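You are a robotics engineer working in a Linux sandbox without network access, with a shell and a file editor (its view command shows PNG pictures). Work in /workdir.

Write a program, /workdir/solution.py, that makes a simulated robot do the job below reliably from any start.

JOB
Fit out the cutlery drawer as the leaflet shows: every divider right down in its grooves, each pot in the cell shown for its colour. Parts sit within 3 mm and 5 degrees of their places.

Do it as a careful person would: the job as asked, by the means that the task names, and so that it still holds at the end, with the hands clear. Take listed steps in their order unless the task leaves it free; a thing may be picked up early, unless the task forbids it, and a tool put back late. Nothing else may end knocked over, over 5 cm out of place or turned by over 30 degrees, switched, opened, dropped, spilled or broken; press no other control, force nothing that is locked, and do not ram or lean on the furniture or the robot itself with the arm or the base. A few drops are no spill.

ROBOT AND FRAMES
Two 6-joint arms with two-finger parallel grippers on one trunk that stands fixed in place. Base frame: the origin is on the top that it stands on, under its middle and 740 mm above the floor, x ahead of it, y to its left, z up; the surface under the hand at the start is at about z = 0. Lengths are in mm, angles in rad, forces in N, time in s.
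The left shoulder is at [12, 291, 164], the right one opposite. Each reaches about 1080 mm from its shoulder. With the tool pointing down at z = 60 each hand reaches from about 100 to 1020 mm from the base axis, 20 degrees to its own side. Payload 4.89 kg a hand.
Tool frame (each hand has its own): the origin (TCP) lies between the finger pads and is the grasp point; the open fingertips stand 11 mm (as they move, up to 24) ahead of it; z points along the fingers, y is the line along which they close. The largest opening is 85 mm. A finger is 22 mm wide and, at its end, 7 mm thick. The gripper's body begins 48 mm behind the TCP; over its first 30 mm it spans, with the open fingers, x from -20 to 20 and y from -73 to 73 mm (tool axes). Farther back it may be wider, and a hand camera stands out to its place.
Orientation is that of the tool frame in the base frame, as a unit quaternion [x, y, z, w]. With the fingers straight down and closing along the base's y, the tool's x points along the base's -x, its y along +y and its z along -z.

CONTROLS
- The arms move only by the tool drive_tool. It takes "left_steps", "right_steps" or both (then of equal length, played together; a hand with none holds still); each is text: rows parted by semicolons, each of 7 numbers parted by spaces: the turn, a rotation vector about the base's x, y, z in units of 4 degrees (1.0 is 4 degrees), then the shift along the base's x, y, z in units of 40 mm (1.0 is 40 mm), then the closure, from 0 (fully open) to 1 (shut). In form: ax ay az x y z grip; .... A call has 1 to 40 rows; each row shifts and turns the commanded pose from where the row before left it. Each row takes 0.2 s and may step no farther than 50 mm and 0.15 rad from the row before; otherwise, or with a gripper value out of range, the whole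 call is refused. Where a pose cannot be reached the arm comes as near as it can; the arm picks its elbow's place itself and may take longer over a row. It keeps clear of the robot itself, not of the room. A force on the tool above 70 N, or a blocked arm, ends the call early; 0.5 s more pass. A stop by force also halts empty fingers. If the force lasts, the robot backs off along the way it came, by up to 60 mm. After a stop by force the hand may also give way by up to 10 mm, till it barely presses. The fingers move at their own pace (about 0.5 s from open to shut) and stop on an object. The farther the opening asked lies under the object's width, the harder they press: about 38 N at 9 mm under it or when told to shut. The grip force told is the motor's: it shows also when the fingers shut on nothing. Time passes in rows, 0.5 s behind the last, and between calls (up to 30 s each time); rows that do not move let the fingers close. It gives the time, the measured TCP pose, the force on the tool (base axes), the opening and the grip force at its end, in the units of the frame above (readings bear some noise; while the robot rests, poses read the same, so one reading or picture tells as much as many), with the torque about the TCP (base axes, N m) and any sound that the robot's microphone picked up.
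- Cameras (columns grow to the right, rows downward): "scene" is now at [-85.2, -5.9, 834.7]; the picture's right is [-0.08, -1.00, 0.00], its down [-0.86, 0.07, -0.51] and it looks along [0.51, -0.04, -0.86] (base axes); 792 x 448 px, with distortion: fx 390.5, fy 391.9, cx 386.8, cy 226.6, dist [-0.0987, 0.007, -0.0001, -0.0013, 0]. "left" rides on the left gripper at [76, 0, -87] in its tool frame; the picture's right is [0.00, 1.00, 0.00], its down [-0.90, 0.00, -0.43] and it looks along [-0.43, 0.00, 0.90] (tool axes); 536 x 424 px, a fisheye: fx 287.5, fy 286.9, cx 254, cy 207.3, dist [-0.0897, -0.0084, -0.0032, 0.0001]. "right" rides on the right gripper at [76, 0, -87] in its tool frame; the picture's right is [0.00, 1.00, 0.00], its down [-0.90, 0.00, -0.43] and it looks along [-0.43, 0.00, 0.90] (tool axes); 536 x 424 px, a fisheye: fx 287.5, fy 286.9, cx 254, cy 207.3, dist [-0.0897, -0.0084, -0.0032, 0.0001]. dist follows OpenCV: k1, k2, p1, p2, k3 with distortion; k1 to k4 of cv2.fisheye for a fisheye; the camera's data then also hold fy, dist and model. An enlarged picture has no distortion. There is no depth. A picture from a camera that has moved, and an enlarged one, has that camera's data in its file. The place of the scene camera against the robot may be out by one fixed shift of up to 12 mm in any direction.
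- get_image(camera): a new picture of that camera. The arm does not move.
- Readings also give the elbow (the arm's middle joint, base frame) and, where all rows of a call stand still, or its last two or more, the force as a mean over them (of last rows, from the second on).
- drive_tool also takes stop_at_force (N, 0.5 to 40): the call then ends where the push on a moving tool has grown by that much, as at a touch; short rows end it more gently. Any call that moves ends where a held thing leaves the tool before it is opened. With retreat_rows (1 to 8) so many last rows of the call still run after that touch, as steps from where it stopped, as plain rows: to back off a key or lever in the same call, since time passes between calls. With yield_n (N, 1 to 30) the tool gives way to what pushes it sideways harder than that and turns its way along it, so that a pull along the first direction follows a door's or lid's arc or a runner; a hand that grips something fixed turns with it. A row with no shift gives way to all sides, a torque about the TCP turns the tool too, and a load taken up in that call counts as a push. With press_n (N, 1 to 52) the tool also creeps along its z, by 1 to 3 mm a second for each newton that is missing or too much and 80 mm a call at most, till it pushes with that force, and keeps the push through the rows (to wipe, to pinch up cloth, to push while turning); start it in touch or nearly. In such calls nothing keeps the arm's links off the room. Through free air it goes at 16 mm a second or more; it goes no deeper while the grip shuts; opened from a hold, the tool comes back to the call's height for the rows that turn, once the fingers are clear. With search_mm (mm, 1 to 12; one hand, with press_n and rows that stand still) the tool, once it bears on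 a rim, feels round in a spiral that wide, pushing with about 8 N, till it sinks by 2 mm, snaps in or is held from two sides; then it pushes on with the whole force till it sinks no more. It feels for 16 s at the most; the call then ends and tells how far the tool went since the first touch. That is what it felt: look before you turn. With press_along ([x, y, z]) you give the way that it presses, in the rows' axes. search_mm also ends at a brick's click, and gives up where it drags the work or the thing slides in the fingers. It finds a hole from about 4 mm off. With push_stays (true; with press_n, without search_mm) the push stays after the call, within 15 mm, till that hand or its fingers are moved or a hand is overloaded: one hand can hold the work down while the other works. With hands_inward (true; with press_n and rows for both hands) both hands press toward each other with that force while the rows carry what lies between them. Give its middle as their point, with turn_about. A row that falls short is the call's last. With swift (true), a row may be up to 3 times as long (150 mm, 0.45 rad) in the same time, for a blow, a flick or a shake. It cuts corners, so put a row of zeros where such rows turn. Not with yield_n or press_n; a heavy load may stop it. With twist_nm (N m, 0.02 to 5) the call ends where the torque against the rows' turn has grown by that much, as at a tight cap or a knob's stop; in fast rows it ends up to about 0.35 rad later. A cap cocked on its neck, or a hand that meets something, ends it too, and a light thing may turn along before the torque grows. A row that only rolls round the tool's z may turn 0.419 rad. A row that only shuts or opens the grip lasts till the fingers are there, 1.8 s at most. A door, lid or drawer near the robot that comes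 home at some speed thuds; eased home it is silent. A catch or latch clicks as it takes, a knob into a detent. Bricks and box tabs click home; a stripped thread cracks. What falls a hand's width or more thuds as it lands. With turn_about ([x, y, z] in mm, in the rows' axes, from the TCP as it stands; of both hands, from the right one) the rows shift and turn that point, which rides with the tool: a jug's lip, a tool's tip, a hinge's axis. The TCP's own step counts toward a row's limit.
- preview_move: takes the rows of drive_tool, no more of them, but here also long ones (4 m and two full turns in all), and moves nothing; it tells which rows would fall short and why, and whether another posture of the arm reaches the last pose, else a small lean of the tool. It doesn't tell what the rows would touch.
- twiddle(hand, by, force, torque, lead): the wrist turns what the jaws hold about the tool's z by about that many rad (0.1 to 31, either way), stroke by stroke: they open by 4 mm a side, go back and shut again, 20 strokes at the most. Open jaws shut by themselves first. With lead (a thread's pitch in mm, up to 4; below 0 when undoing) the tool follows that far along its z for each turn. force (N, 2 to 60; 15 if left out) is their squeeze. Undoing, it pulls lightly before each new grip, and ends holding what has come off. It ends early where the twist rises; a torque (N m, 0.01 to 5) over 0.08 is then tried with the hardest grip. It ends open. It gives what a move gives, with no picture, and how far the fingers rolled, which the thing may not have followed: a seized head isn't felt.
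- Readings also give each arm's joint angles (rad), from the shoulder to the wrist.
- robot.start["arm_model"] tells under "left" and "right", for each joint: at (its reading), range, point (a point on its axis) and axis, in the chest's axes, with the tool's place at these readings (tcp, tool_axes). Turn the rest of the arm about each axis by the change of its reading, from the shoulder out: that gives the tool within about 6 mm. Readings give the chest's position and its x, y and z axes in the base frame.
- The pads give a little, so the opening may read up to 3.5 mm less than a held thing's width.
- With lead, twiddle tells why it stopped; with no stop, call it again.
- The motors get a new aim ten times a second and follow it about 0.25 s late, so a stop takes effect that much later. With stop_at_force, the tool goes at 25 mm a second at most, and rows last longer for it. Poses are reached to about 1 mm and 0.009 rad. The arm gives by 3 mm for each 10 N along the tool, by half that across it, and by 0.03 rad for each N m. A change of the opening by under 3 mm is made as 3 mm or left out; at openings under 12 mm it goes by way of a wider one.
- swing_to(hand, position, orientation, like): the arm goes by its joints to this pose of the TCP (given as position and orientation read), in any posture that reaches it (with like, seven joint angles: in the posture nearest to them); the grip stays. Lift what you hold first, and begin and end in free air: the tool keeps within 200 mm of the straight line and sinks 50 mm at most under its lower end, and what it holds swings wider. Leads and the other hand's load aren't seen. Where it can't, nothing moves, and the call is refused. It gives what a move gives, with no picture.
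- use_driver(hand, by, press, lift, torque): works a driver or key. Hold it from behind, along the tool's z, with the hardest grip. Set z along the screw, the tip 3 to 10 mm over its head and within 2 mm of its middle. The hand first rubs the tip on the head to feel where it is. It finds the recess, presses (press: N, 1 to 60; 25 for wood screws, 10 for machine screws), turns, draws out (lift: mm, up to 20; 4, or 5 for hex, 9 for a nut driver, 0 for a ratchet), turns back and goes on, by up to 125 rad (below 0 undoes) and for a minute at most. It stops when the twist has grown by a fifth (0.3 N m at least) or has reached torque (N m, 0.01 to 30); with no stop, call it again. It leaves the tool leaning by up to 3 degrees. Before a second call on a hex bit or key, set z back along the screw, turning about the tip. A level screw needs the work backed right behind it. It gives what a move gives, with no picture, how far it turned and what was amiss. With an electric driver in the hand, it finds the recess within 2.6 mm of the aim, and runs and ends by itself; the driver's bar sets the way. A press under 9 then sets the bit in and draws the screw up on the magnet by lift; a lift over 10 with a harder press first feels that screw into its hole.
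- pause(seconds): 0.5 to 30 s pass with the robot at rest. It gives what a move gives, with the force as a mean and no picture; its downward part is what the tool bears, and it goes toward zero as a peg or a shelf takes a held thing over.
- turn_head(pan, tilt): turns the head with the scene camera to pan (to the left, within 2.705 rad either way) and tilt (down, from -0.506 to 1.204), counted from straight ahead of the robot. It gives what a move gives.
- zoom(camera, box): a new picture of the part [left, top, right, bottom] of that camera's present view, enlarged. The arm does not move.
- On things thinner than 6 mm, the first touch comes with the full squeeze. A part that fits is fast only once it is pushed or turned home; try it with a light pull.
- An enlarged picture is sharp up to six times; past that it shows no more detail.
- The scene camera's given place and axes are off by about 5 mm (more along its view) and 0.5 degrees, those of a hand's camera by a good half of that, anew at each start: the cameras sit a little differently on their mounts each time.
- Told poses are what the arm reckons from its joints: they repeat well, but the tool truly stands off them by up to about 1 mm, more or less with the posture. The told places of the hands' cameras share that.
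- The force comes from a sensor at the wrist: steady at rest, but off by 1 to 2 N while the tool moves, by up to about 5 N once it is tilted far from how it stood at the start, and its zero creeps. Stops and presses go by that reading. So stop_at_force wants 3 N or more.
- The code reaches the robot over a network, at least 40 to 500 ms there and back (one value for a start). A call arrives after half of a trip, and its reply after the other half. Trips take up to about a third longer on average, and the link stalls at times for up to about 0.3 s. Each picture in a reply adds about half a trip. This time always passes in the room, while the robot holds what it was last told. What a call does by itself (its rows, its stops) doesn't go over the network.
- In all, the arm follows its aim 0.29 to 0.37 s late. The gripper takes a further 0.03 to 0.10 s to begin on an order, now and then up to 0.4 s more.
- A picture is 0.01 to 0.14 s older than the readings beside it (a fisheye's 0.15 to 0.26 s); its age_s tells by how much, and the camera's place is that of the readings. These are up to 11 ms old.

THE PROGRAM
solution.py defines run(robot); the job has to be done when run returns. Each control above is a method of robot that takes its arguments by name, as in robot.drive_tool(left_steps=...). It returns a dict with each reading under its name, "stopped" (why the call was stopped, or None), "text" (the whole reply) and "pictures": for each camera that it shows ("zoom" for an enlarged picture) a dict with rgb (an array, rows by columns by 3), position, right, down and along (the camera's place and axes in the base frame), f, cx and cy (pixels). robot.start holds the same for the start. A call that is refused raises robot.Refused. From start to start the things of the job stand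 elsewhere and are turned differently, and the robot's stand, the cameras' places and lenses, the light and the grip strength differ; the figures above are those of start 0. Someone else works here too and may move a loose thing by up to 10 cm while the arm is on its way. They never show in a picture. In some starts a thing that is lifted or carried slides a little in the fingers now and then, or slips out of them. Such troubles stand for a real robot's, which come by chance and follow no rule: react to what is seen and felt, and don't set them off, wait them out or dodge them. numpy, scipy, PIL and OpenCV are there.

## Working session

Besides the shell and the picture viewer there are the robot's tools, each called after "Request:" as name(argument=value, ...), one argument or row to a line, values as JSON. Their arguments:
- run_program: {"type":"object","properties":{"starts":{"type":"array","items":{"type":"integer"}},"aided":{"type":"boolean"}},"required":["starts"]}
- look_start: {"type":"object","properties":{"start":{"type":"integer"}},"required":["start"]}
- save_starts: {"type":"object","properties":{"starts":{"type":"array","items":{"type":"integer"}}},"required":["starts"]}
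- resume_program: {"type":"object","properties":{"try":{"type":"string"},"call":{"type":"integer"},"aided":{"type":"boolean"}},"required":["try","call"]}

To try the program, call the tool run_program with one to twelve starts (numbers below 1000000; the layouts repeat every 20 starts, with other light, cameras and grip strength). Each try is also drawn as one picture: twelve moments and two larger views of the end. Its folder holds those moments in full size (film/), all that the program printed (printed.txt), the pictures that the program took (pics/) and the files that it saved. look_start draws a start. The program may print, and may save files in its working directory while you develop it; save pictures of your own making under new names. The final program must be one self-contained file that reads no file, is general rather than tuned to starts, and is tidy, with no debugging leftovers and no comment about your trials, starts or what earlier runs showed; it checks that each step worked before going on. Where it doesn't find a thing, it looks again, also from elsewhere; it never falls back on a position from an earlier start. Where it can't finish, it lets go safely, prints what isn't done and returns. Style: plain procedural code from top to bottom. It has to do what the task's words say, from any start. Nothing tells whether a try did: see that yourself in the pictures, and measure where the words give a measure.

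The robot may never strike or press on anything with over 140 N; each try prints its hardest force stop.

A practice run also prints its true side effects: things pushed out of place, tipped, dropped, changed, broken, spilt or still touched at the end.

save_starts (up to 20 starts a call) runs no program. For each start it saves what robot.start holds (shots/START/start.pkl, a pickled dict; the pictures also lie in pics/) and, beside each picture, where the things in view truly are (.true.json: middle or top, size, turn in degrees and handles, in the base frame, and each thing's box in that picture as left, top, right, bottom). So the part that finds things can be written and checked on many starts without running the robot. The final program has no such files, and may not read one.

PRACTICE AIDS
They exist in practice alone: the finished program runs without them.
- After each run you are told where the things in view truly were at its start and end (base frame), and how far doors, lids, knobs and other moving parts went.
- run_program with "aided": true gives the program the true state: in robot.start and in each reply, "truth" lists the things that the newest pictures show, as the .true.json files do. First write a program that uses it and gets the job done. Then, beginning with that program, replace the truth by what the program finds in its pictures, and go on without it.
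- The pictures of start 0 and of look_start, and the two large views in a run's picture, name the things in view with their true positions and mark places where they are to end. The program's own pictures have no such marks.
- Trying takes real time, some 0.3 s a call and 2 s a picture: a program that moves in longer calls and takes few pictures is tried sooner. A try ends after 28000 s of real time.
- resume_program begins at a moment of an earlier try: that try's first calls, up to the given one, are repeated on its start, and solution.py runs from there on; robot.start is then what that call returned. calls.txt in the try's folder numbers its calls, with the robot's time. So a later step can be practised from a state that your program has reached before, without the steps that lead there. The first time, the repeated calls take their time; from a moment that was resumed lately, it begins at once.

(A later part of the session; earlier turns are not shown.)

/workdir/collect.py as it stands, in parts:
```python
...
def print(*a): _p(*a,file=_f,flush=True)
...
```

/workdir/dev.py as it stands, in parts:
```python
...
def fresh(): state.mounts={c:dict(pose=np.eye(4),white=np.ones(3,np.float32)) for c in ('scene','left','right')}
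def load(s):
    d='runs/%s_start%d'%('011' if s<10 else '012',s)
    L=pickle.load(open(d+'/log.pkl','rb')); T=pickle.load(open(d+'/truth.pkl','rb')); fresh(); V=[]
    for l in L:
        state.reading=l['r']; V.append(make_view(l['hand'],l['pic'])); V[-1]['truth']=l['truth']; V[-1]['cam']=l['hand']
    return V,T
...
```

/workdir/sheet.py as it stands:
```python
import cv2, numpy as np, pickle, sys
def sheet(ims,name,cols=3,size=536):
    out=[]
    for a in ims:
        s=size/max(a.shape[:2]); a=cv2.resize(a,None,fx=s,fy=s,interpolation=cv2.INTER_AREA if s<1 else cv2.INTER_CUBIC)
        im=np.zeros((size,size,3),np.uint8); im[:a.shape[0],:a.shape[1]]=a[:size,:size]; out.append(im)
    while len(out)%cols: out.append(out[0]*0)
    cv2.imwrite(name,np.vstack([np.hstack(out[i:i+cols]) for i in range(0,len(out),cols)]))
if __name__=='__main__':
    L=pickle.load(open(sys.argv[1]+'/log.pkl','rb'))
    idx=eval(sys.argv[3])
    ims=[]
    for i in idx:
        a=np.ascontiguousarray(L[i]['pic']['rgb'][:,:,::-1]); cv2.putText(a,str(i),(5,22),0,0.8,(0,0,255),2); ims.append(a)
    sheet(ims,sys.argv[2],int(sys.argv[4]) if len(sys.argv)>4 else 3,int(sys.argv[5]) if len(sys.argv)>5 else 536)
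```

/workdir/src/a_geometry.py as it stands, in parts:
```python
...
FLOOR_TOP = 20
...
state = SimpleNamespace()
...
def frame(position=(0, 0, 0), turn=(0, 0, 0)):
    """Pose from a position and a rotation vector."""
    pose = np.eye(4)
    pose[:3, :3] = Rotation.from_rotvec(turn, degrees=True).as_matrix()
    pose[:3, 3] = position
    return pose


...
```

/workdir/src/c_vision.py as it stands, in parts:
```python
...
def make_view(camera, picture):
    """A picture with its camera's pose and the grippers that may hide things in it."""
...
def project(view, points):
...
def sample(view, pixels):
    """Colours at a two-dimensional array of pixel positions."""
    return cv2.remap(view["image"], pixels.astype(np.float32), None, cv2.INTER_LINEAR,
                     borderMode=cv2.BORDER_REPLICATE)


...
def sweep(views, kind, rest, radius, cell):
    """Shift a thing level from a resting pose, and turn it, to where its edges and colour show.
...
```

```bash
cd /workdir && cat src/e_parts.py src/f_job.py wrap.py
```

```text
# ---------------------------------------------------------------- finding parts

def colour_match(views, thing, others):
    """How much of a part's sides shows in its own colour."""
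    sides = [(x, y, z) for x, y, z in product(np.linspace(-0.42, 0.42, 7), (-0.35, 0, 0.35), (-0.2, 0.1, 0.4))
             if y or abs(x) > 0.4]
    points = apply(thing["pose"], np.array(sides) * SIZES[thing["kind"]])
    likeness = [0.5]
    for view in views:
        colours = sample(view, project(view, points[None]))[0] / view["mount"]["white"]
        likeness.extend(colour_likeness(colours, MODELS[thing["kind"]]["colour"])[in_sight(view, points, others)])
    return np.mean(likeness)


def postures(kind, up):
    """The different ways in which a part can rest with one of its axes upright, its length along x."""
    distinct = []
    for turn in Rotation.create_group("O").as_rotvec(degrees=True):
        pose = frame(turn=turn)
        length, width, _ = abs(pose[:3, :3]) @ SIZES[kind]
        alike = any(np.allclose(pose @ same, other) for same in SYMMETRIES[kind] for other in distinct)
        if (pose[2, up] if up == 2 else abs(pose[2, up])) > 0.5 and length > 0.8 * width and not alike:
            distinct.append(pose)
    return distinct


def fit_near(views, kind, pose, others):
    """Fit a part that rests roughly at a pose."""
    if "pot" in kind:
        top, shifts, tilts = frame((0, 0, 27)), (-3, 0, 3), (-16, -8, 0, 8, 16)
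        trials = [(np.array(variations(pose @ top, shifts, shifts, (-7, 0, 7), tilt, tilt, (-5, 0, 5))) @ inv(top),
                   (5, 5, 5, doubt, doubt, 5), cost) for tilt, doubt, cost in (([0], 0.3, 0), (tilts, 5, 0.03))]
    else:
        slides = np.arange(-0.25, 0.25, 2 / SIZES[kind][0]) * SIZES[kind][0]
        trials = [(variations(pose, slides, range(-12, 13, 2), [0], [0], [0], [0]), (5, 5, 0.5, 0.3, 0.1, 3), 0)]
    fits = []
    for guesses, spread, cost in trials:
        fit = best_fit(views, kind, guesses, spread, 2.2, others, 2 if "pot" in kind else 4)
        fit['colour']=colour_match(views, fit, others)
        fit['each']=[support([v],fit,others) for v in views]
        fits.append(dict(fit, merit=fit["support"] * min(1, fit['colour'] / 0.7) - cost))
    return max(fits, key=lambda fit: fit["merit"])


def search_parts(views, kind, centre, radius, up, ground, others):
    """Fits of parts of a kind near a centre that rest at about that height with that axis upright."""
    size, pot = np.array(SIZES[kind]), "pot" in kind
    fits = []
    for posture in postures(kind, up):
        peaks = sweep(views, kind, frame((*centre[:2], ground + size[up] / 2)) @ posture, radius, 3 if pot else 2)
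        tried, taken = [], list(others)
        for score, pose in peaks:
            if score < 0.25 * peaks[0][0] or len(tried) == 7:
                break
            if (all(abs(apply(inv(other), pose[:3, 3]) / (size + 20)).max() > 0.2 for other in tried)
                    and not any(overlap({"kind": kind, "pose": pose}, other, 3) for other in taken)):
                tried.append(pose)
                fits.append(dict(fit_near(views, kind, pose, others),top=score))
                taken += [fits[-1]] * int(fits[-1]["merit"] > 0.52)
    return fits


def depth_inside(points, pose, boxes):
    """How deep each point lies inside the boxes of a body; negative outside."""
    local = apply(inv(pose), points)[:, None]
    beyond = np.maximum(boxes[:, 0] - local, local - boxes[:, 1])
    return -(norm(beyond.clip(0), axis=2) + beyond.max(2).clip(None, 0)).min(1)


def hull(kind):
    return as_boxes([np.outer(SIZES[kind], (-0.5, 0.5)).ravel()])


def overlap(thing, other, gap=0):
    """Whether the core of a part lies in another thing, or within a gap of it."""
    core = np.array(list(product(np.linspace(-0.4, 0.4, 25), (-0.3, 0, 0.3), (-0.3, 0, 0.3)))) * SIZES[thing["kind"]]
    boxes = hull(other["kind"]) if other["kind"] in SIZES else MODELS[other["kind"]]["boxes"]
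    return depth_inside(apply(thing["pose"], core), other["pose"], boxes).max() > -gap


def keep_best(fits):
    kept = []
    for fit in sorted(fits, key=lambda fit: -fit["merit"]):
        if not any(overlap(fit, other) for other in kept):
            kept.append(fit)
    return kept


def survey(hand, centre, radius, kinds):
    """Look at a place from three sides, and give the parts of these kinds that stand there."""
    use(hand)
    set_opening(hand, 85)
    yaws = (-115, 0, 115) if split(hand, tool_pose(hand))[5] < 0 else (115, 0, -115)
    views = [look_from(hand, frame((*centre[:2], 0), (0, 0, yaw)) @ upright_tool((-25, 0, 240), 0)) for yaw in yaws]
    fits = []
    for kind in kinds:
        fits += search_parts(views, kind, centre, radius, 2, 7 if "pot" in kind else BOARD_TOP, fixtures())
    note("survey", things=keep_best(fits), views=views)
    return [fit for fit in keep_best(fits) if fit["merit"] > 0.5]


# ---------------------------------------------------------------- taking a part

def grips_for(kind):
    """Ways to hold a part from above: the tool's pose in the part's frame, the width held and a cost."""
    length, width, height = SIZES[kind]
    ways = [(0, width, 0), (180, width, 0)] + [(90, length, 0.5), (-90, length, 0.5)] * ("pot" in kind)
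    shifts = {"cross divider": (-30, 30), "lengthwise divider": (0, 15)}.get(kind, (0, -10, 10))
    depths = (20,) if "pot" in kind else (30, 22)
    return [{"kind": kind, "width": across, "cost": cost + abs(lean) / 8 + abs(shift) / 20 + (depths[0] - depth) / 8,
             "pose": frame((0, 0, height / 2 - depth), (0, 0, yaw))
             @ frame((shift, 0, 0), (0, 180 + lean, 0)) @ frame((0, 0, -fingertip(across)))}
            for (yaw, across, cost), shift, depth, lean in product(ways, shifts, depths, (0, -15, 15, -28, 28, -40, 40))]


def clearance(tool, opening, things):
    """The least gap between the gripper at a pose and the things or the board."""
    boxes = gripper_boxes(opening)
    points = np.vstack([apply(thing["pose"], MODELS[thing["kind"]]["middles"]) for thing in things])
    points = points[norm(points - tool[:3, 3], axis=1) < 170]
    corners = apply(tool, [corner for box in boxes[:2] for corner in product(*box.T)])
    corners = np.vstack([corners, corners - 2 * np.outer((corners - tool[:3, 3]) @ tool[:3, 1], tool[:3, 1])])
    return min(-depth_inside(points, tool, boxes).max(initial=-30), corners[:, 2].min())


def approach(tool, distance):
    return tool @ frame((0, 0, -distance))


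def choose_grip(hand, parts, places):
    """The best part to take for one of the places, and how: gives part, grip, opening and place."""
    choices = []
    for part, (index, (kind, place)) in product(parts, enumerate(places)):
        if part["kind"] != kind:
            continue
        around = fixtures() + [other for other in state.loose if other is not part]
        for grip in grips_for(kind):
            tool = part["pose"] @ grip["pose"]
            for play in (18, 10):
                gap = clearance(tool, grip["width"] + play, around)
                if gap > 4:
                    break
            for same in SYMMETRIES[kind][:2]:
                seat = state.drawer["pose"] @ place @ same @ grip["pose"]
                turns = [split(hand, pose)[5] for pose in (tool_pose(hand), tool, seat)]
                cost = grip["cost"] + max(0, 5 - gap) * (1 + (gap < 0)) + (18 - play) / 8 + abs(np.diff(turns)).sum() / 300
                choices.append((cost - 3 * part["merit"], part, grip, grip["width"] + play, index, seat))
        
    for cost, part, grip, opening, place, seat in sorted(choices, key=lambda choice: choice[0])[:150]:
        tool, kind = part["pose"] @ grip["pose"], grip["kind"]
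        if ("pot" in kind or clearance(seat, grip["width"] + 8, fixtures()) > 1) and reachable(
                hand, approach(tool, 95), tool, at_height(tool, TRAVEL_HEIGHT), raised(seat, 80), seat):
            note("grip", round(cost, 1), opening, twist_of(inv(upright_tool((0, 0, 0), 0)) @ grip["pose"]), things=[part])
            return part, grip, opening, place, inv(state.drawer["pose"]) @ seat @ inv(grip["pose"])
    raise Mishap("no part can be reached")


def take(hand, part, grip, opening):
    """Check from close by that the part is where it was seen, grip it and lift it."""
    kind, around = part["kind"], fixtures() + [other for other in state.loose if other is not part]
    travel(hand, approach(part["pose"] @ grip["pose"], 95))
    set_opening(hand, opening)
    view = look(hand)
    shifts = range(-6, 7, 2)
    seen = best_fit([view], kind, variations(part["pose"], shifts, shifts, [0], [0], [0], [0]),
                    (2, 2, 0.5, 0.5, 0.3, 2), 2, around, 2)
    note("close look", colour_match([view], seen, around), things=[seen], views=[view])
    if seen["support"] < 0.45 or colour_match([view], seen, around) < 0.6:
        raise Mishap(f"a {kind} is no longer where it was seen")
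    tool = seen["pose"] @ grip["pose"]
    move(hand, approach(tool, 55))
    if not feel_to(hand, tool, 5):
        move(hand, approach(tool, 60))
        raise Mishap(f"the fingers met something beside a {kind}")
    set_opening(hand, grip["width"] - (4 if "pot" in kind else 10))
    if abs(opening_of(hand) - grip["width"]) > 2.5:
        set_opening(hand, opening)
        move(hand, approach(tool, 60))
        raise Mishap(f"the fingers did not close on a {kind}")
    state.held[hand] = grip
    state.loose = [other for other in state.loose if other is not part]
    if not move(hand, raised(tool, 25), 8):
        raise Mishap(f"a {kind} is stuck")


# ---------------------------------------------------------------- fitting a part

def track_drawer(views, others):
    """Follow the drawer, which stands loose and may have been moved."""
    pose, others, shifts = state.drawer["pose"], fixtures()[1:] + others, range(-8, 9, 4)
    spread = (3, 3, 0.05, 0.01, 0.01, 1)
    seen = best_fit(views, "drawer", variations(pose, shifts, shifts, [0], [0], [0], (-1.5, 0, 1.5)), spread, 2.5, others, 1)
    if seen["support"] < 0.55:
        pose = sweep([*views, look("scene")], "drawer", pose @ frame(turn=(0, 0, -90)), 130, 4)[0][1]
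        seen = best_fit(views, "drawer", variations(pose, shifts, shifts, [0], [0], [0], (-1.5, 0, 1.5)), spread, 2.5)
        note("drawer moved", things=[seen], views=views)
    if seen["support"] < 0.4:
        raise Mishap("the drawer could not be made out")
    state.drawer["pose"] = level_pose(seen["pose"])


def drawer_views(hand, part):
    """Views of a part in or over the drawer, each aligned on the drawer.

    The hand's own camera and the scene camera both look along a lengthwise divider, so the
    other hand's camera looks at that from the side.
    """
    views = [look(hand), zoom_on(apply(part["pose"], MODELS[part["kind"]]["middles"]), 35)]
    if part["kind"] == "lengthwise divider":
        other, = set(SIDES) - {hand}
        station = frame((30, 290 * SIDES[other], 215), (-38 * SIDES[other], 0, 0)) @ upright_tool((0, 0, 0), 0)
        views.append(look_from(other, state.drawer["pose"] @ station))
    track_drawer(views, [part])
    for view in views:
        refine([view], fixtures(), [(view, np.eye(4), (1, 1, 1, 0.1, 0.1, 0.1))], (2, 1.2), [part])
    return views


def measure_held(hand):
    """Where the held part hangs, as seen against the drawer."""
    grip = state.held[hand]
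    part = {"kind": grip["kind"], "pose": tool_pose(hand) @ inv(grip["pose"])}
    views = drawer_views(hand, part)
    note("drawer seen", [round(support([view], state.drawer, fixtures()[1:] + [part]), 2) for view in views], *[twist_of(v["pose"]) for v in views])
    offset = eye_of(views[0]) @ inv(views[0]["pose"]) @ inv(eye_of(views[0]))
    tool = inv(offset) @ tool_pose(hand)
    pitches = np.arange(-4, 5) * 250 / SIZES[part["kind"]][0]
    guesses = np.array(variations(tool, range(-14, 15, 2), [0], range(-6, 17, 2), [0], pitches, [0])) @ inv(grip["pose"])
    along, across = abs(grip["pose"][:3, 1]) < 0.5, abs(grip["pose"][:3, 1]) > 0.5
    seen = best_fit(views, part["kind"], guesses, (*np.where(along, 4, 0.3), *np.where(across, 3, 0.15)), 2, fixtures())
    if "pot" in part["kind"]:
        rolls = np.array(variations(seen["pose"] @ grip["pose"], [0], (-1, 0, 1), [0], range(-6, 7, 2), (-2, 0, 2), [0]))
        rolled = best_fit(views, part["kind"], rolls @ inv(grip["pose"]), (2, 2, 3, 2, 2, 1), 2, fixtures())
        note("rolled", seen["support"], rolled["support"], twist_of(inv(seen["pose"]) @ rolled["pose"]))
        seen = rolled if rolled["support"] > seen["support"] + 0.04 else seen
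    note("held", [round(support([view], seen, fixtures()), 2) for view in views], twist_of(inv(tool @ inv(grip["pose"])) @ seen["pose"]), things=[seen], views=views, hand=hand)
    if seen["support"] < 0.4:
        raise Mishap(f"the held {part['kind']} could not be made out")
    state.held[hand] = dict(grip, pose=inv(seen["pose"]) @ tool)
    return seen["pose"]


def insert(hand, place):
    """Lower the held part into its place in the drawer; tell whether it went in."""
    grip = state.held[hand]
    kind, length = grip["kind"], SIZES[grip["kind"]][0]
    travel(hand, raised(state.drawer["pose"] @ place, 95) @ grip["pose"])
    feel_to(hand, raised(tool_pose(hand), -17))
    for aside in (0, 0, 0.6, -0.6, 1.2, -1.2):
        hold = inv(measure_held(hand)) @ tool_pose(hand)
        seat = state.drawer["pose"] @ place @ frame((0, aside, 0)) @ hold
        rim = raised(seat, WALL_HEIGHT + 4)
        move(hand, at_height(rim, tool_pose(hand)[2, 3]))
        feel_to(hand, rim)
        settle(hand, rim, length / 2)
        note("settled", twist_of(inv(rim) @ tool_pose(hand)))
        feel_to(hand, at_height(tool_pose(hand), seat[2, 3] - 4), 5)
        short_by = tool_pose(hand)[2, 3] - seat[2, 3]
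        note("lowered", round(short_by, 1), twist_of(inv(rim) @ at_height(tool_pose(hand), rim[2, 3])), state.reading[hand + "_contact_force"], state.reading[hand + "_wrist_torque"])
        if short_by < (32 if "pot" in kind else 3):
            return True
        move(hand, at_height(tool_pose(hand), rim[2, 3] + 15), 10)
    return False


def release(hand):
    grip = state.held.pop(hand)
    set_opening(hand, grip["width"] + 14)
    move(hand, approach(tool_pose(hand), 50), 15)


def inspect(hand, kind, place):
    """Where a part really lies that should be at a place in the drawer."""
    travel(hand, at_height(tool_pose(hand), 190))
    views = drawer_views(hand, {"kind": kind, "pose": state.drawer["pose"] @ place})
    target = state.drawer["pose"] @ place
    pitches = np.arange(-3, 4) * 250 / SIZES[kind][0]
    guesses = variations(target, [0], [0], range(0, 61, 2), [0], pitches, [0])
    seen = best_fit(views, kind, guesses, (1.5, 1, 3, 1, 2, 1), 2, fixtures(), 4)
    seated = best_fit(views, kind, variations(target, (-1, 0, 1), (-1, 0, 1), [0], [0], [0], [0]),
                      (1, 1, 0.2, 0.2, 0.05, 1), 1.2, fixtures(), 2)
    note("seated", "%.2f %.2f" % (seated["support"], seen["support"]))
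    note("inspect", [round(support([view], seen, fixtures()), 2) for view in views], twist_of(inv(target) @ seen["pose"]), things=[seen], views=views)
    return seen


def fit_one(places, kinds):
    """Take one part to one of the places; give that place."""
    if not any(part["kind"] == kind for part in state.loose for kind, _ in places):
        hand, centre, radius = {"lengthwise divider": ("left", (0, 285, 0), 150), "cross divider": ("left", (0, 285, 0), 150),
                                "short divider": ("right", (-30, -280, 0), 200)}.get(places[0][0], ("right", (80, -340, 0), 200))
        state.loose = survey(hand, apply(state.drawer["pose"], centre), radius,
                             [kind for kind in kinds if (SIZES[kind][0] > 100) == (hand == "left")])
        state.hand = hand
    hand = state.hand
    part, grip, opening, place, target = choose_grip(hand, state.loose, places)
    take(hand, part, grip, opening)
    if not insert(hand, target):
        raise Unfinished("a part does not go in")
    release(hand)
    inspect(hand, part["kind"], target)
    return place


def run(robot):
    vars(state).update(robot=robot, reading=robot.start, closure=dict.fromkeys(SIDES, 0), held={}, placed=[], loose=[], lost=None,
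                       mounts={camera: {"pose": np.eye(4), "white": np.ones(3)} for camera in ("scene", *SIDES)})
    for hand in SIDES:
        park(hand)
    find_drawer()
    calibrate_scene()
    steps = read_leaflet()
    for hand in ("right", "left"):
        use(hand)
        calibrate_hand(hand)
    park("left")
    calibrate_scene()
    mishaps = 0
    for places in steps:
        while places:
            try:
                place = fit_one(places, dict.fromkeys(kind for step in steps for kind, _ in step))
                state.placed.append(places.pop(place))
            except Mishap as mishap:
                print(mishap)
                note("mishap", mishap, views=[look("scene")])
                state.loose, mishaps = [], mishaps + 1
                if state.lost:
                    for hand in SIDES:
                        park(hand)
                    centre = state.lost[1]
                    hand = "left" if centre[1] > state.drawer["pose"][1, 3] else "right"
                    set_opening(hand, 85)
                    views = [look("scene"), zoom_on(centre * (1, 1, 0) + list(product((-200, 200), (-200, 200), (0, 80))))]
                    views += [look_from(hand, frame((*centre[:2], 0), (0, 0, yaw)) @ upright_tool((-25, 0, 260), 0)) for yaw in (-115, 0, 115)]
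                    note("lost", state.lost, views=views)
                    return
                if mishaps > 3 or state.held:
                    return
    for hand in SIDES:
        park(hand)


# ======== dev wrapper ========
import pickle, time, traceback
_log = open("log.txt", "w"); _notes = []; _t0 = time.process_time()
np.set_printoptions(legacy="1.25", precision=2, suppress=True, linewidth=250)
_truth = [None]
def _err(fit):
    T = _truth[0]
    if not T: return ""
    T = T["things"] if isinstance(T, dict) else T
    c = [t for t in T if t["name"] == fit["kind"]]
    if not c: return "no truth"
    p = fit["pose"]; t = min(c, key=lambda t: norm(t["centre"] - p[:3, 3]))
    return "err %s true yaw %s tilt %s" % ((p[:3, 3] - t["centre"]).round(1), t["yaw"], t["tilt"])
def _slim(v):
    d = {k: x for k, x in v.items() if k not in ("image", "rgb")}
    d["mount"] = dict(v["mount"]); d["jpg"] = cv2.imencode(".jpg", v["rgb"], [1, 96, cv2.IMWRITE_JPEG_SAMPLING_FACTOR, cv2.IMWRITE_JPEG_SAMPLING_FACTOR_444])[1]
    return d
def note(tag, *a, things=(), views=(), hand=None):
    print("[%d] %s t=%.0f call %d cpu %.0f:" % (len(_notes), tag, state.reading["time"], _Spy.n, time.process_time() - _t0), *a, file=_log)
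    for f in things:
        p = f["pose"]
        print("     ", f["kind"][:6], p[:3, 3].round(1), "yaw %.1f tilt %.1f" % (np.degrees(np.arctan2(p[1, 0], p[0, 0])), np.degrees(np.arccos(min(1, p[2, 2])))),
              *["%s %.2f" % (k, f[k]) for k in ("support", "colour", "merit") if k in f], _err(f), file=_log)
    _log.flush()
    _notes.append(dict(tag=tag, things=[dict(t) for t in things], views=[_slim(v) for v in views], truth=_truth[0],
                       drawer=dict(getattr(state, "drawer", {})), placed=list(state.placed), loose=[dict(t) for t in state.loose], held=dict(state.held),
                       tools={h: tool_pose(h) for h in SIDES}))
    pickle.dump({k: v for k, v in vars(state).items() if k not in ("robot", "reading", "scene")}, open("state%04d.pkl" % _Spy.n, "wb")) if tag in ("grip", "mishap", "survey") else 0
class _Spy:
    n = 0
    def __init__(s, r): s.r = r; s.start = r.start; s.Refused = r.Refused; _truth[0] = r.start.get("truth")
    def __getattr__(s, name):
        def call(**k):
            _Spy.n += 1
            r = getattr(s.r, name)(**k)
            if r.get("truth") and name in ("get_image", "zoom"):
                new = r["truth"]["things"] if isinstance(r["truth"], dict) else r["truth"]
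                if name == "get_image" or not _truth[0]: _truth[0] = new
            if name == "drive_tool":
                h = "left" if "left_steps" in k else "right"
                odd = [l for l in r["text"].split("\n") if "out of reach" in l or "sound" in l.lower() or "heard" in l]
                st = r["stopped"] or ""
                if odd or (st and "as much as was asked" not in st): print("   !", _Spy.n, r["time"], h, r[h + "_position"], r[h + "_width"], st[:160], [o[:200] for o in odd], file=_log)
            return r
        return call
_run = run
def run(robot):
    try: _run(_Spy(robot))
    except Exception:
        print(traceback.format_exc()[-250:]); print(traceback.format_exc(), file=_log)
    finally:
        print("end t=%.0f calls %d cpu %.0f placed %d" % (state.reading["time"], _Spy.n, time.process_time() - _t0, len(state.placed)))
        _log.flush(); pickle.dump(_notes, open("notes.pkl", "wb"))
```

```bash
cd /workdir && ls runs | tail -20; ls runs/018_start26 runs/018_start26/pics | head -60; cat runs/018_start26/log.txt | tail -20; cat dev.py show.py summ.py
```

```text
015_start15
015_start7
016_start0
016_start15
016_start7
017_start0
017_start15
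017_start7
018_start21
018_start22
018_start23
018_start24
018_start25
018_start26
018_start28
018_start29
018_start30
018_start31
018_start32
018_start38
runs/018_start26:
calls.txt
film
film.png
log.txt
notes.pkl
pics
printed.txt
solution.py

runs/018_start26/pics:
000_left.json
000_left.png
000_right.json
000_right.png
000_scene.json
000_scene.png
005_scene.json
005_scene.png
006_zoom.json
006_zoom.png
007_zoom.json
007_zoom.png
009_scene.json
009_scene.png
010_zoom.json
010_zoom.png
011_zoom.json
011_zoom.png
014_scene.json
014_scene.png
015_zoom.json
015_zoom.png
016_zoom.json
016_zoom.png
019_scene.json
019_scene.png
020_zoom.json
020_zoom.png
021_zoom.json
021_zoom.png
Traceback (most recent call last):
  File "solution.py", line 1057, in run
    try: _run(_Spy(robot))
         ~~~~^^^^^^^^^^^^^
  File "solution.py", line 976, in run
    find_drawer()
    ~~~~~~~~~~~^^
  File "solution.py", line 571, in find_drawer
    raise Unfinished("the drawer was not found")
<run_path>.Unfinished: the drawer was not found

import pickle, glob, time, sys
src=''.join(open(f).read() for f in sorted(glob.glob('/workdir/src/[a-y]_*.py')))
exec(compile(src,'prog','exec'),globals())
if 'tool_pose' not in globals():
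    def tool_pose(hand):
        pose=np.eye(4); pose[:3,:3]=Rotation.from_quat(state.reading[hand+'_orientation']).as_matrix(); pose[:3,3]=state.reading[hand+'_position']; return pose
    def opening_of(hand): return state.reading[hand+'_width']
from sheet import sheet
def note(*a,**k): pass
np.set_printoptions(precision=2,suppress=True,linewidth=200)
def fresh(): state.mounts={c:dict(pose=np.eye(4),white=np.ones(3,np.float32)) for c in ('scene','left','right')}
def load(s):
    d='runs/%s_start%d'%('011' if s<10 else '012',s)
    L=pickle.load(open(d+'/log.pkl','rb')); T=pickle.load(open(d+'/truth.pkl','rb')); fresh(); V=[]
    for l in L:
        state.reading=l['r']; V.append(make_view(l['hand'],l['pic'])); V[-1]['truth']=l['truth']; V[-1]['cam']=l['hand']
    return V,T
def twist(p): return np.r_[p[:3,3],turn_of(p)]
def draw(view,things,scale=1,text=''):
    im=cv2.resize(np.ascontiguousarray(view['rgb'][:,:,::-1]),None,fx=scale,fy=scale,interpolation=cv2.INTER_CUBIC)
    for t in things:
        P=apply(t['pose'],MODELS[t['kind']]['middles']); P=P[in_sight(view,P,things)]
        for u in project(view,P): cv2.circle(im,tuple(np.round(((u+.5)*scale-.5)*16).astype(int)),14,(0,0,255) if t['kind']!='drawer' else (255,0,0),-1,cv2.LINE_AA,4)
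    if text: cv2.putText(im,text,(5,22),0,0.7,(0,255,255),2)
    return im
def calibrated(s):
    V,T=load(s); m,D=pickle.load(open('cal.pkl','rb'))[s]; state.mounts=m; state.drawer=D; state.placed=[]
    for v in V:
        for c in m:
            if v['mount'] is not m[c] and v['cam']==c: v['mount']=m[c]
    return V,T
def tilt_of(p): return np.degrees(np.arccos(np.clip(p[2,2],-1,1)))
def yaw_of(p): return np.degrees(np.arctan2(p[1,0],p[0,0]))
def err(fit,T):
    c=[t for t in T if t['name']==fit['kind']]; t=min(c,key=lambda t:norm(t['centre']-fit['pose'][:3,3]))
    ty=t['yaw']+(90 if 'length' in t['name'] else 0)
    return np.r_[fit['pose'][:3,3]-t['centre'],(yaw_of(fit['pose'])-ty+(180 if 'length' in t['name'] else 90))%(360 if 'length' in t['name'] else 180)-(180 if 'length' in t['name'] else 90),tilt_of(fit['pose'])-t['tilt']]
def notes(run):
    N=pickle.load(open(glob.glob('/workdir/runs/'+run+'*')[0]+'/notes.pkl','rb')) if not run[-1].isdigit() or '_' not in run else pickle.load(open('/workdir/runs/'+run+'/notes.pkl','rb'))
    return N
def open_note(n):
    state.drawer=n['drawer']; state.placed=n['placed']; state.loose=n['loose']
    for v in n['views']:
        v['rgb']=cv2.imdecode(v['jpg'],1); v['image']=cv2.GaussianBlur(v['rgb'].astype(np.float32),(0,0),0.7)
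    return n['views']
from dev import *
N=notes(sys.argv[1]); ims=[]
for i in eval(sys.argv[2]):
    n=N[i]
    for v in open_note(n): ims.append(draw(v,(fixtures() if len(sys.argv)<6 else [])+n['things'],2 if 'dist' in v and 'model' in v else 1.5,'%d %s'%(i,n['tag'])))
cols=int(sys.argv[3]) if len(sys.argv)>3 else 2; w=int(sys.argv[4]) if len(sys.argv)>4 else 800
out=[]
for a in ims:
    a=cv2.resize(a,(w,int(a.shape[0]*w/a.shape[1])),interpolation=cv2.INTER_AREA); im=np.zeros((int(w*0.8),w,3),np.uint8); im[:a.shape[0]]=a[:len(im)]; out.append(im)
while len(out)%cols: out.append(out[0]*0)
cv2.imwrite('v/a.png',np.vstack([np.hstack(out[i:i+cols]) for i in range(0,len(out),cols)]))
import sys,re,glob,numpy as np
for d in sorted(sum([glob.glob('runs/'+a+'*') for a in sys.argv[1:]],[])):
    L=open(d+'/log.txt').read().split('\n'); low=[]; out=[]; sup={'close':[], 'held':[], 'inspect':[]}; slid=[]; ins=[]
    for i,l in enumerate(L):
        m=re.match(r'\[(\d+)\] (\w+)',l)
        if l.startswith('   !') or 'Error' in l or 'Unfinished' in l: out.append(l[:230])
        if not m: continue
        n,tag=m.groups(); rest=l.split(':',1)[1]
        arr=[np.array(a.replace(',',' ').split(),float) for a in re.findall(r'\[([-\d\s.,e]+)\]',rest)]
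        if tag=='lowered': low.append(rest.split()[0])
        if tag in sup: sup[tag].append(float(re.search(r'support ([\d.]+)',L[i+1]).group(1)))
        if tag=='held' and (abs(arr[1][:3]).max()>2 or abs(arr[1][3:]).max()>1.5): slid.append('%s:%s%s'%(n,L[i+1].split()[0],arr[1].round(1).tolist()))
        if tag=='inspect' and (abs(arr[1][:3]).max()>1.6 or abs(arr[1][3:]).max()>2.5): ins.append('%s:%s%s'%(n,L[i+1].split()[0],arr[1].round(1).tolist()))
        if tag=='seated' and float(rest.split()[0])<max(0.55,float(rest.split()[1])-0.04): out.append(l)
        if tag in('mishap','lost') or 'moved' in l: out.append(l[:200])
        if tag=='grip' and float(rest.split()[0])>0.5: out.append(l[:200])
    print(d[5:],'low',' '.join(low),'| min',*['%s %.2f'%(k,min(v)) for k,v in sup.items() if v])
    if slid: print('    slid',*slid)
    if ins: print('    off',*ins)
    for o in out: print('   ',o)
```

View /workdir/start0/pics/000_scene.png

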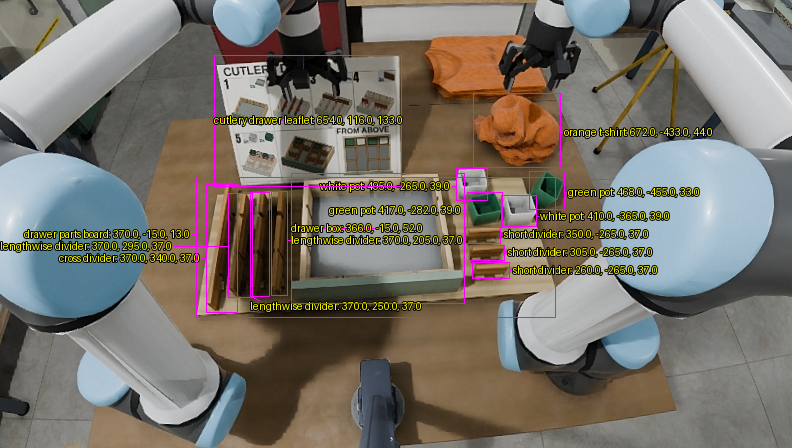

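```bash
cd /workdir && python -c "
import cv2,numpy as np
d='runs/018_start26/pics/'
ims=[cv2.resize(cv2.imread(d+n+'.png'),(660,400)) for n in ('005_scene','006_zoom','007_zoom','009_scene','010_zoom','011_zoom')]
cv2.imwrite('v/a.png',np.vstack([np.hstack(ims[:3]),np.hstack(ims[3:])]))
"; cat runs/018_start26/pics/006_zoom.json | head -c 600; cat runs/018_start26/calls.txt | cut -c1-200
```

```text
{"position": [-86.5, -16.8, 835.0], "right": [-0.2237, -0.9746, 0.0], "down": [-0.8381, 0.1924, -0.5105], "along": [0.4976, -0.1142, -0.8599], "f": 734.1, "cx": 691.2, "cy": 37.5, "age_s": 0.024}1 1.5 s drive_tool
2 7.5 s drive_tool
3 10.2 s drive_tool
4 10.3 s get_image
5 12.6 s zoom
6 13.3 s zoom
7 15.3 s turn_head
8 15.4 s get_image
9 17.6 s zoom
10 18.5 s zoom
11 20.6 s turn_head
12 20.8 s get_image
13 22.7 s zoom
14 23.7 s zoom
15 25.8 s turn_head
16 25.9 s get_image
17 28.2 s zoom
18 29.1 s zoom
```

View /workdir/v/a.png

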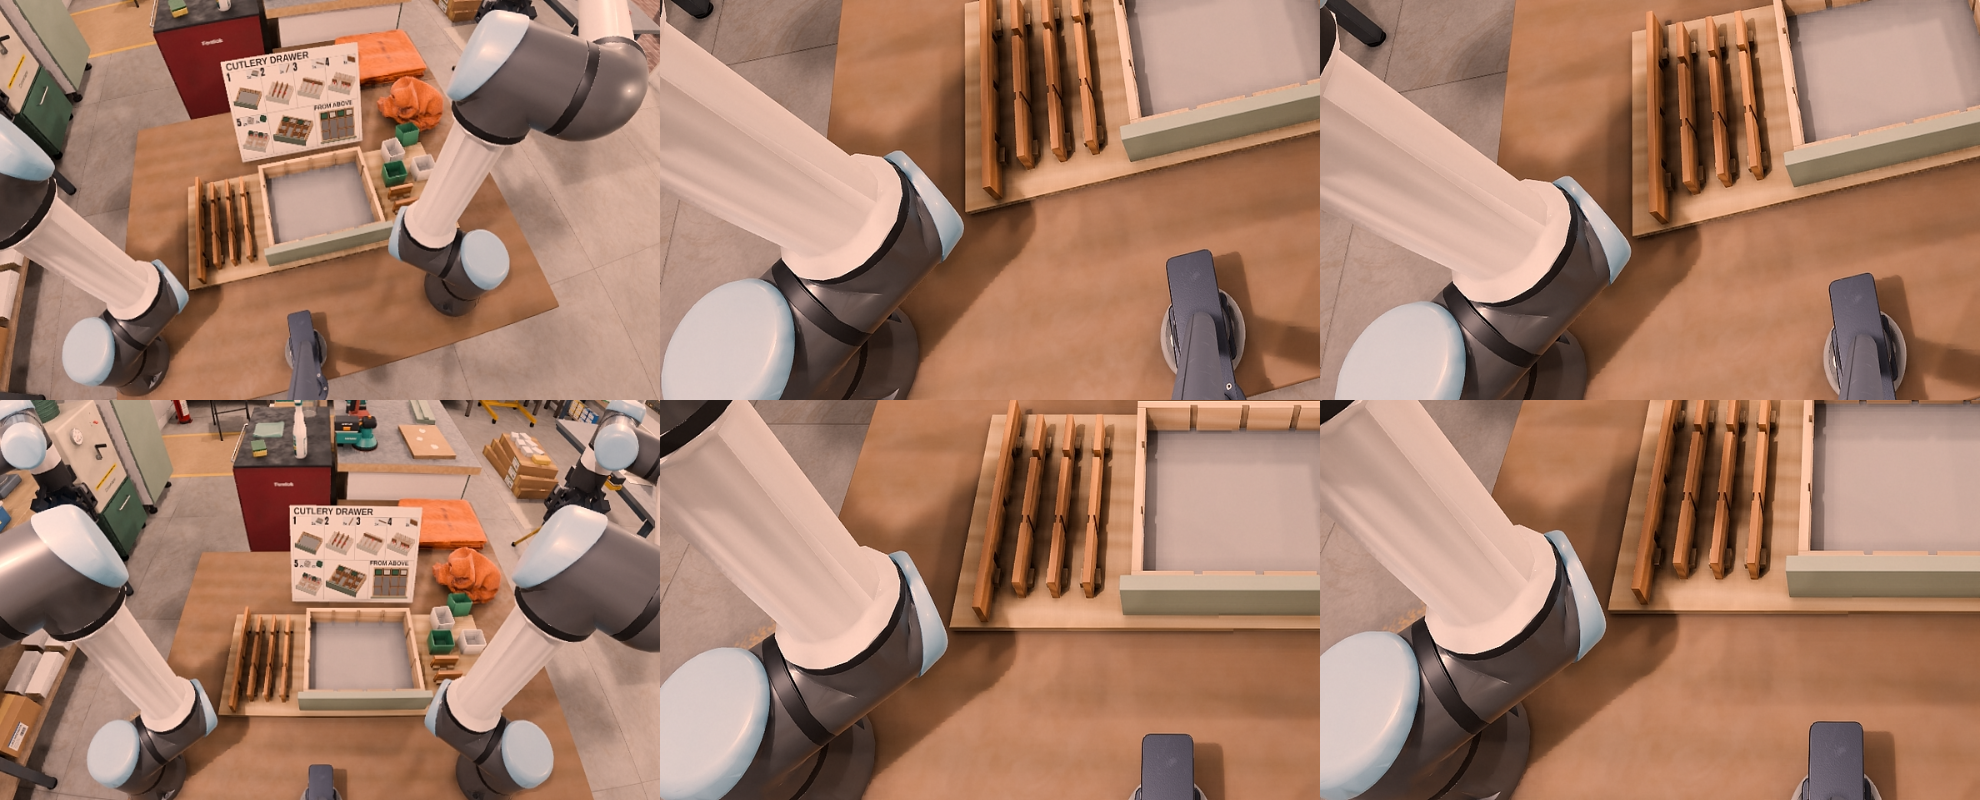

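Request:
save_starts(
  starts=[40,41,42,43,44,45,46,47,48,49,50,51,52,53,54,55,56,57,58,59],
)

```text
shots/40: start.pkl, pics/000_scene.true.json, pics/000_right.true.json, pics/000_left.true.json
shots/41: start.pkl, pics/000_scene.true.json, pics/000_right.true.json, pics/000_left.true.json
shots/42: start.pkl, pics/000_scene.true.json, pics/000_right.true.json, pics/000_left.true.json
shots/43: start.pkl, pics/000_scene.true.json, pics/000_right.true.json, pics/000_left.true.json
shots/44: start.pkl, pics/000_scene.true.json, pics/000_right.true.json, pics/000_left.true.json
shots/45: start.pkl, pics/000_scene.true.json, pics/000_right.true.json, pics/000_left.true.json
shots/46: start.pkl, pics/000_scene.true.json, pics/000_right.true.json, pics/000_left.true.json
shots/47: start.pkl, pics/000_scene.true.json, pics/000_right.true.json, pics/000_left.true.json
shots/48: start.pkl, pics/000_scene.true.json, pics/000_right.true.json, pics/000_left.true.json
shots/49: start.pkl, pics/000_scene.true.json, pics/000_right.true.json, pics/000_left.true.json
shots/50: start.pkl, pics/000_scene.true.json, pics/000_right.true.json, pics/000_left.true.json
shots/51: start.pkl, pics/000_scene.true.json, pics/000_right.true.json, pics/000_left.true.json
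shots/52: start.pkl, pics/000_scene.true.json, pics/000_right.true.json, pics/000_left.true.json
shots/53: start.pkl, pics/000_scene.true.json, pics/000_right.true.json, pics/000_left.true.json
shots/54: start.pkl, pics/000_scene.true.json, pics/000_right.true.json, pics/000_left.true.json
shots/55: start.pkl, pics/000_scene.true.json, pics/000_right.true.json, pics/000_left.true.json
shots/56: start.pkl, pics/000_scene.true.json, pics/000_right.true.json, pics/000_left.true.json
shots/57: start.pkl, pics/000_scene.true.json, pics/000_right.true.json, pics/000_left.true.json
shots/58: start.pkl, pics/000_scene.true.json, pics/000_right.true.json, pics/000_left.true.json
shots/59: start.pkl, pics/000_scene.true.json, pics/000_right.true.json, pics/000_left.true.json
```

Request:
save_starts(
  starts=[60,61,62,63,64,65,66,67,68,69,70,71,72,73,74,75,76,77,78,79],
)

```text
shots/60: start.pkl, pics/000_scene.true.json, pics/000_right.true.json, pics/000_left.true.json
shots/61: start.pkl, pics/000_scene.true.json, pics/000_right.true.json, pics/000_left.true.json
shots/62: start.pkl, pics/000_scene.true.json, pics/000_right.true.json, pics/000_left.true.json
shots/63: start.pkl, pics/000_scene.true.json, pics/000_right.true.json, pics/000_left.true.json
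shots/64: start.pkl, pics/000_scene.true.json, pics/000_right.true.json, pics/000_left.true.json
shots/65: start.pkl, pics/000_scene.true.json, pics/000_right.true.json, pics/000_left.true.json
shots/66: start.pkl, pics/000_scene.true.json, pics/000_right.true.json, pics/000_left.true.json
shots/67: start.pkl, pics/000_scene.true.json, pics/000_right.true.json, pics/000_left.true.json
shots/68: start.pkl, pics/000_scene.true.json, pics/000_right.true.json, pics/000_left.true.json
shots/69: start.pkl, pics/000_scene.true.json, pics/000_right.true.json, pics/000_left.true.json
shots/70: start.pkl, pics/000_scene.true.json, pics/000_right.true.json, pics/000_left.true.json
shots/71: start.pkl, pics/000_scene.true.json, pics/000_right.true.json, pics/000_left.true.json
shots/72: start.pkl, pics/000_scene.true.json, pics/000_right.true.json, pics/000_left.true.json
shots/73: start.pkl, pics/000_scene.true.json, pics/000_right.true.json, pics/000_left.true.json
shots/74: start.pkl, pics/000_scene.true.json, pics/000_right.true.json, pics/000_left.true.json
shots/75: start.pkl, pics/000_scene.true.json, pics/000_right.true.json, pics/000_left.true.json
shots/76: start.pkl, pics/000_scene.true.json, pics/000_right.true.json, pics/000_left.true.json
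shots/77: start.pkl, pics/000_scene.true.json, pics/000_right.true.json, pics/000_left.true.json
shots/78: start.pkl, pics/000_scene.true.json, pics/000_right.true.json, pics/000_left.true.json
shots/79: start.pkl, pics/000_scene.true.json, pics/000_right.true.json, pics/000_left.true.json
```

```bash
cd /workdir && ls shots | tr '\n' ' '; ls shots/40 shots/40/pics; cat shots/40/pics/000_scene.true.json | head -c 900; cat sheet.py
```

```text
0 1 10 11 12 13 14 15 16 17 18 19 2 3 4 40 41 42 43 44 45 46 47 48 49 5 50 51 52 53 54 55 56 57 58 59 6 60 61 62 63 64 65 66 67 68 69 7 70 71 72 73 74 75 76 77 78 79 8 9 shots/40:
pics
start.pkl

shots/40/pics:
000_left.json
000_left.png
000_left.true.json
000_right.json
000_right.png
000_right.true.json
000_scene.json
000_scene.png
000_scene.true.json
{"time_s": 0.0, "things": [{"name": "lengthwise divider", "centre": [370.0, 205.0, 37.0], "size": [10.0, 247.0, 50.0], "yaw": -90.0, "tilt": 0, "foot_top_z": [12.0, 62.0], "box": [231, 181, 245, 299]}, {"name": "lengthwise divider", "centre": [370.0, 250.0, 37.0], "size": [10.0, 247.0, 50.0], "yaw": -90.0, "tilt": 0, "foot_top_z": [12.0, 62.0], "box": [208, 184, 222, 302]}, {"name": "lengthwise divider", "centre": [370.0, 295.0, 37.0], "size": [10.0, 247.0, 50.0], "yaw": -90.0, "tilt": 0, "foot_top_z": [12.0, 62.0], "box": [184, 188, 202, 306]}, {"name": "cross divider", "centre": [370.0, 340.0, 37.0], "size": [307.0, 10.0, 50.0], "yaw": 0.0, "tilt": 0, "foot_top_z": [12.0, 62.0], "box": [159, 180, 183, 324]}, {"name": "short divider", "centre": [260.0, -265.0, 37.0], "size": [71.0, 10.0, 50.0], "yaw": -90.0, "tilt": 0, "foot_top_z": [12.0, 62.0], "box": [454, 238, 493, 259]}, {"name": "import cv2, numpy as np, pickle, sys
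def sheet(ims,name,cols=3,size=536):
    out=[]
    for a in ims:
        s=size/max(a.shape[:2]); a=cv2.resize(a,None,fx=s,fy=s,interpolation=cv2.INTER_AREA if s<1 else cv2.INTER_CUBIC)
        im=np.zeros((size,size,3),np.uint8); im[:a.shape[0],:a.shape[1]]=a[:size,:size]; out.append(im)
    while len(out)%cols: out.append(out[0]*0)
    cv2.imwrite(name,np.vstack([np.hstack(out[i:i+cols]) for i in range(0,len(out),cols)]))
if __name__=='__main__':
    L=pickle.load(open(sys.argv[1]+'/log.pkl','rb'))
    idx=eval(sys.argv[3])
    ims=[]
    for i in idx:
        a=np.ascontiguousarray(L[i]['pic']['rgb'][:,:,::-1]); cv2.putText(a,str(i),(5,22),0,0.8,(0,0,255),2); ims.append(a)
    sheet(ims,sys.argv[2],int(sys.argv[4]) if len(sys.argv)>4 else 3,int(sys.argv[5]) if len(sys.argv)>5 else 536)
```

```bash
cd /workdir && cat > t11.py <<'EOF'
from dev import *
import json
_cl=colour_likeness
mode=sys.argv[1]
def colour_likeness(c,name):
    if mode=='none': return np.ones(c.shape[:-1])
    return _cl(c,name)
ims=[]
for s in list(range(40,80)):
    r=pickle.load(open('shots/%d/start.pkl'%s,'rb')); state.reading=r; fresh()
    T=json.load(open('shots/%d/pics/000_scene.true.json'%s))['things']; d=[t for t in T if 'drawer box' in t['name']][0]
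    v=make_view('scene',r['pictures']['scene'])
    ims.append(cv2.resize(v['rgb'][:,:,::-1],(240,136)))
    if mode=='grey':
        P=np.array(list(product(range(200,600,10),range(-300,300,10),[20]))); c=sample(v,project(v,P[None]))[0]
        w=c[np.argsort(c[:,0]/(c[:,2]+5))[len(c)//12]]; v['mount']['white']=w/w.mean()
    t=time.time(); pk=sweep([v],'drawer',frame((380,0,FLOOR_TOP),(0,0,-90)),240,4)
    e=[norm(p[:2,3]-np.array(d['centre'][:2])-(4,0)) for _,p in pk]
    k=[i for i,x in enumerate(e) if x<40]
    print(s,k[:1],'%.3f %.3f %.3f'%tuple(x for x,_ in pk[:3]),round(min(e[:3])),end=' | ')
cv2.imwrite('v/a.png',np.vstack([np.hstack(ims[i:i+8]) for i in range(0,40,8)]))
EOF
python t11.py none; echo; python t11.py old
```

```text
40 [0] 0.322 0.195 0.125 18 | 41 [0] 0.386 0.179 0.166 4 | 
40 [0] 0.322 0.195 0.125 18 | 41 [0] 0.386 0.179 0.166 4 | Traceback (most recent call last):
  File "/workdir/t11.py", line 11, in <module>
    T=json.load(open('shots/%d/pics/000_scene.true.json'%s))['things']; d=[t for t in T if 'drawer box' in t['name']][0]
                                                                          ~~~~~~~~~~~~~~~~~~~~~~~~~~~~~~~~~~~~~~~~~~~^^^
IndexError: list index out of range
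Traceback (most recent call last):
  File "/workdir/t11.py", line 11, in <module>
    T=json.load(open('shots/%d/pics/000_scene.true.json'%s))['things']; d=[t for t in T if 'drawer box' in t['name']][0]
                                                                          ~~~~~~~~~~~~~~~~~~~~~~~~~~~~~~~~~~~~~~~~~~~^^^
IndexError: list index out of range
```

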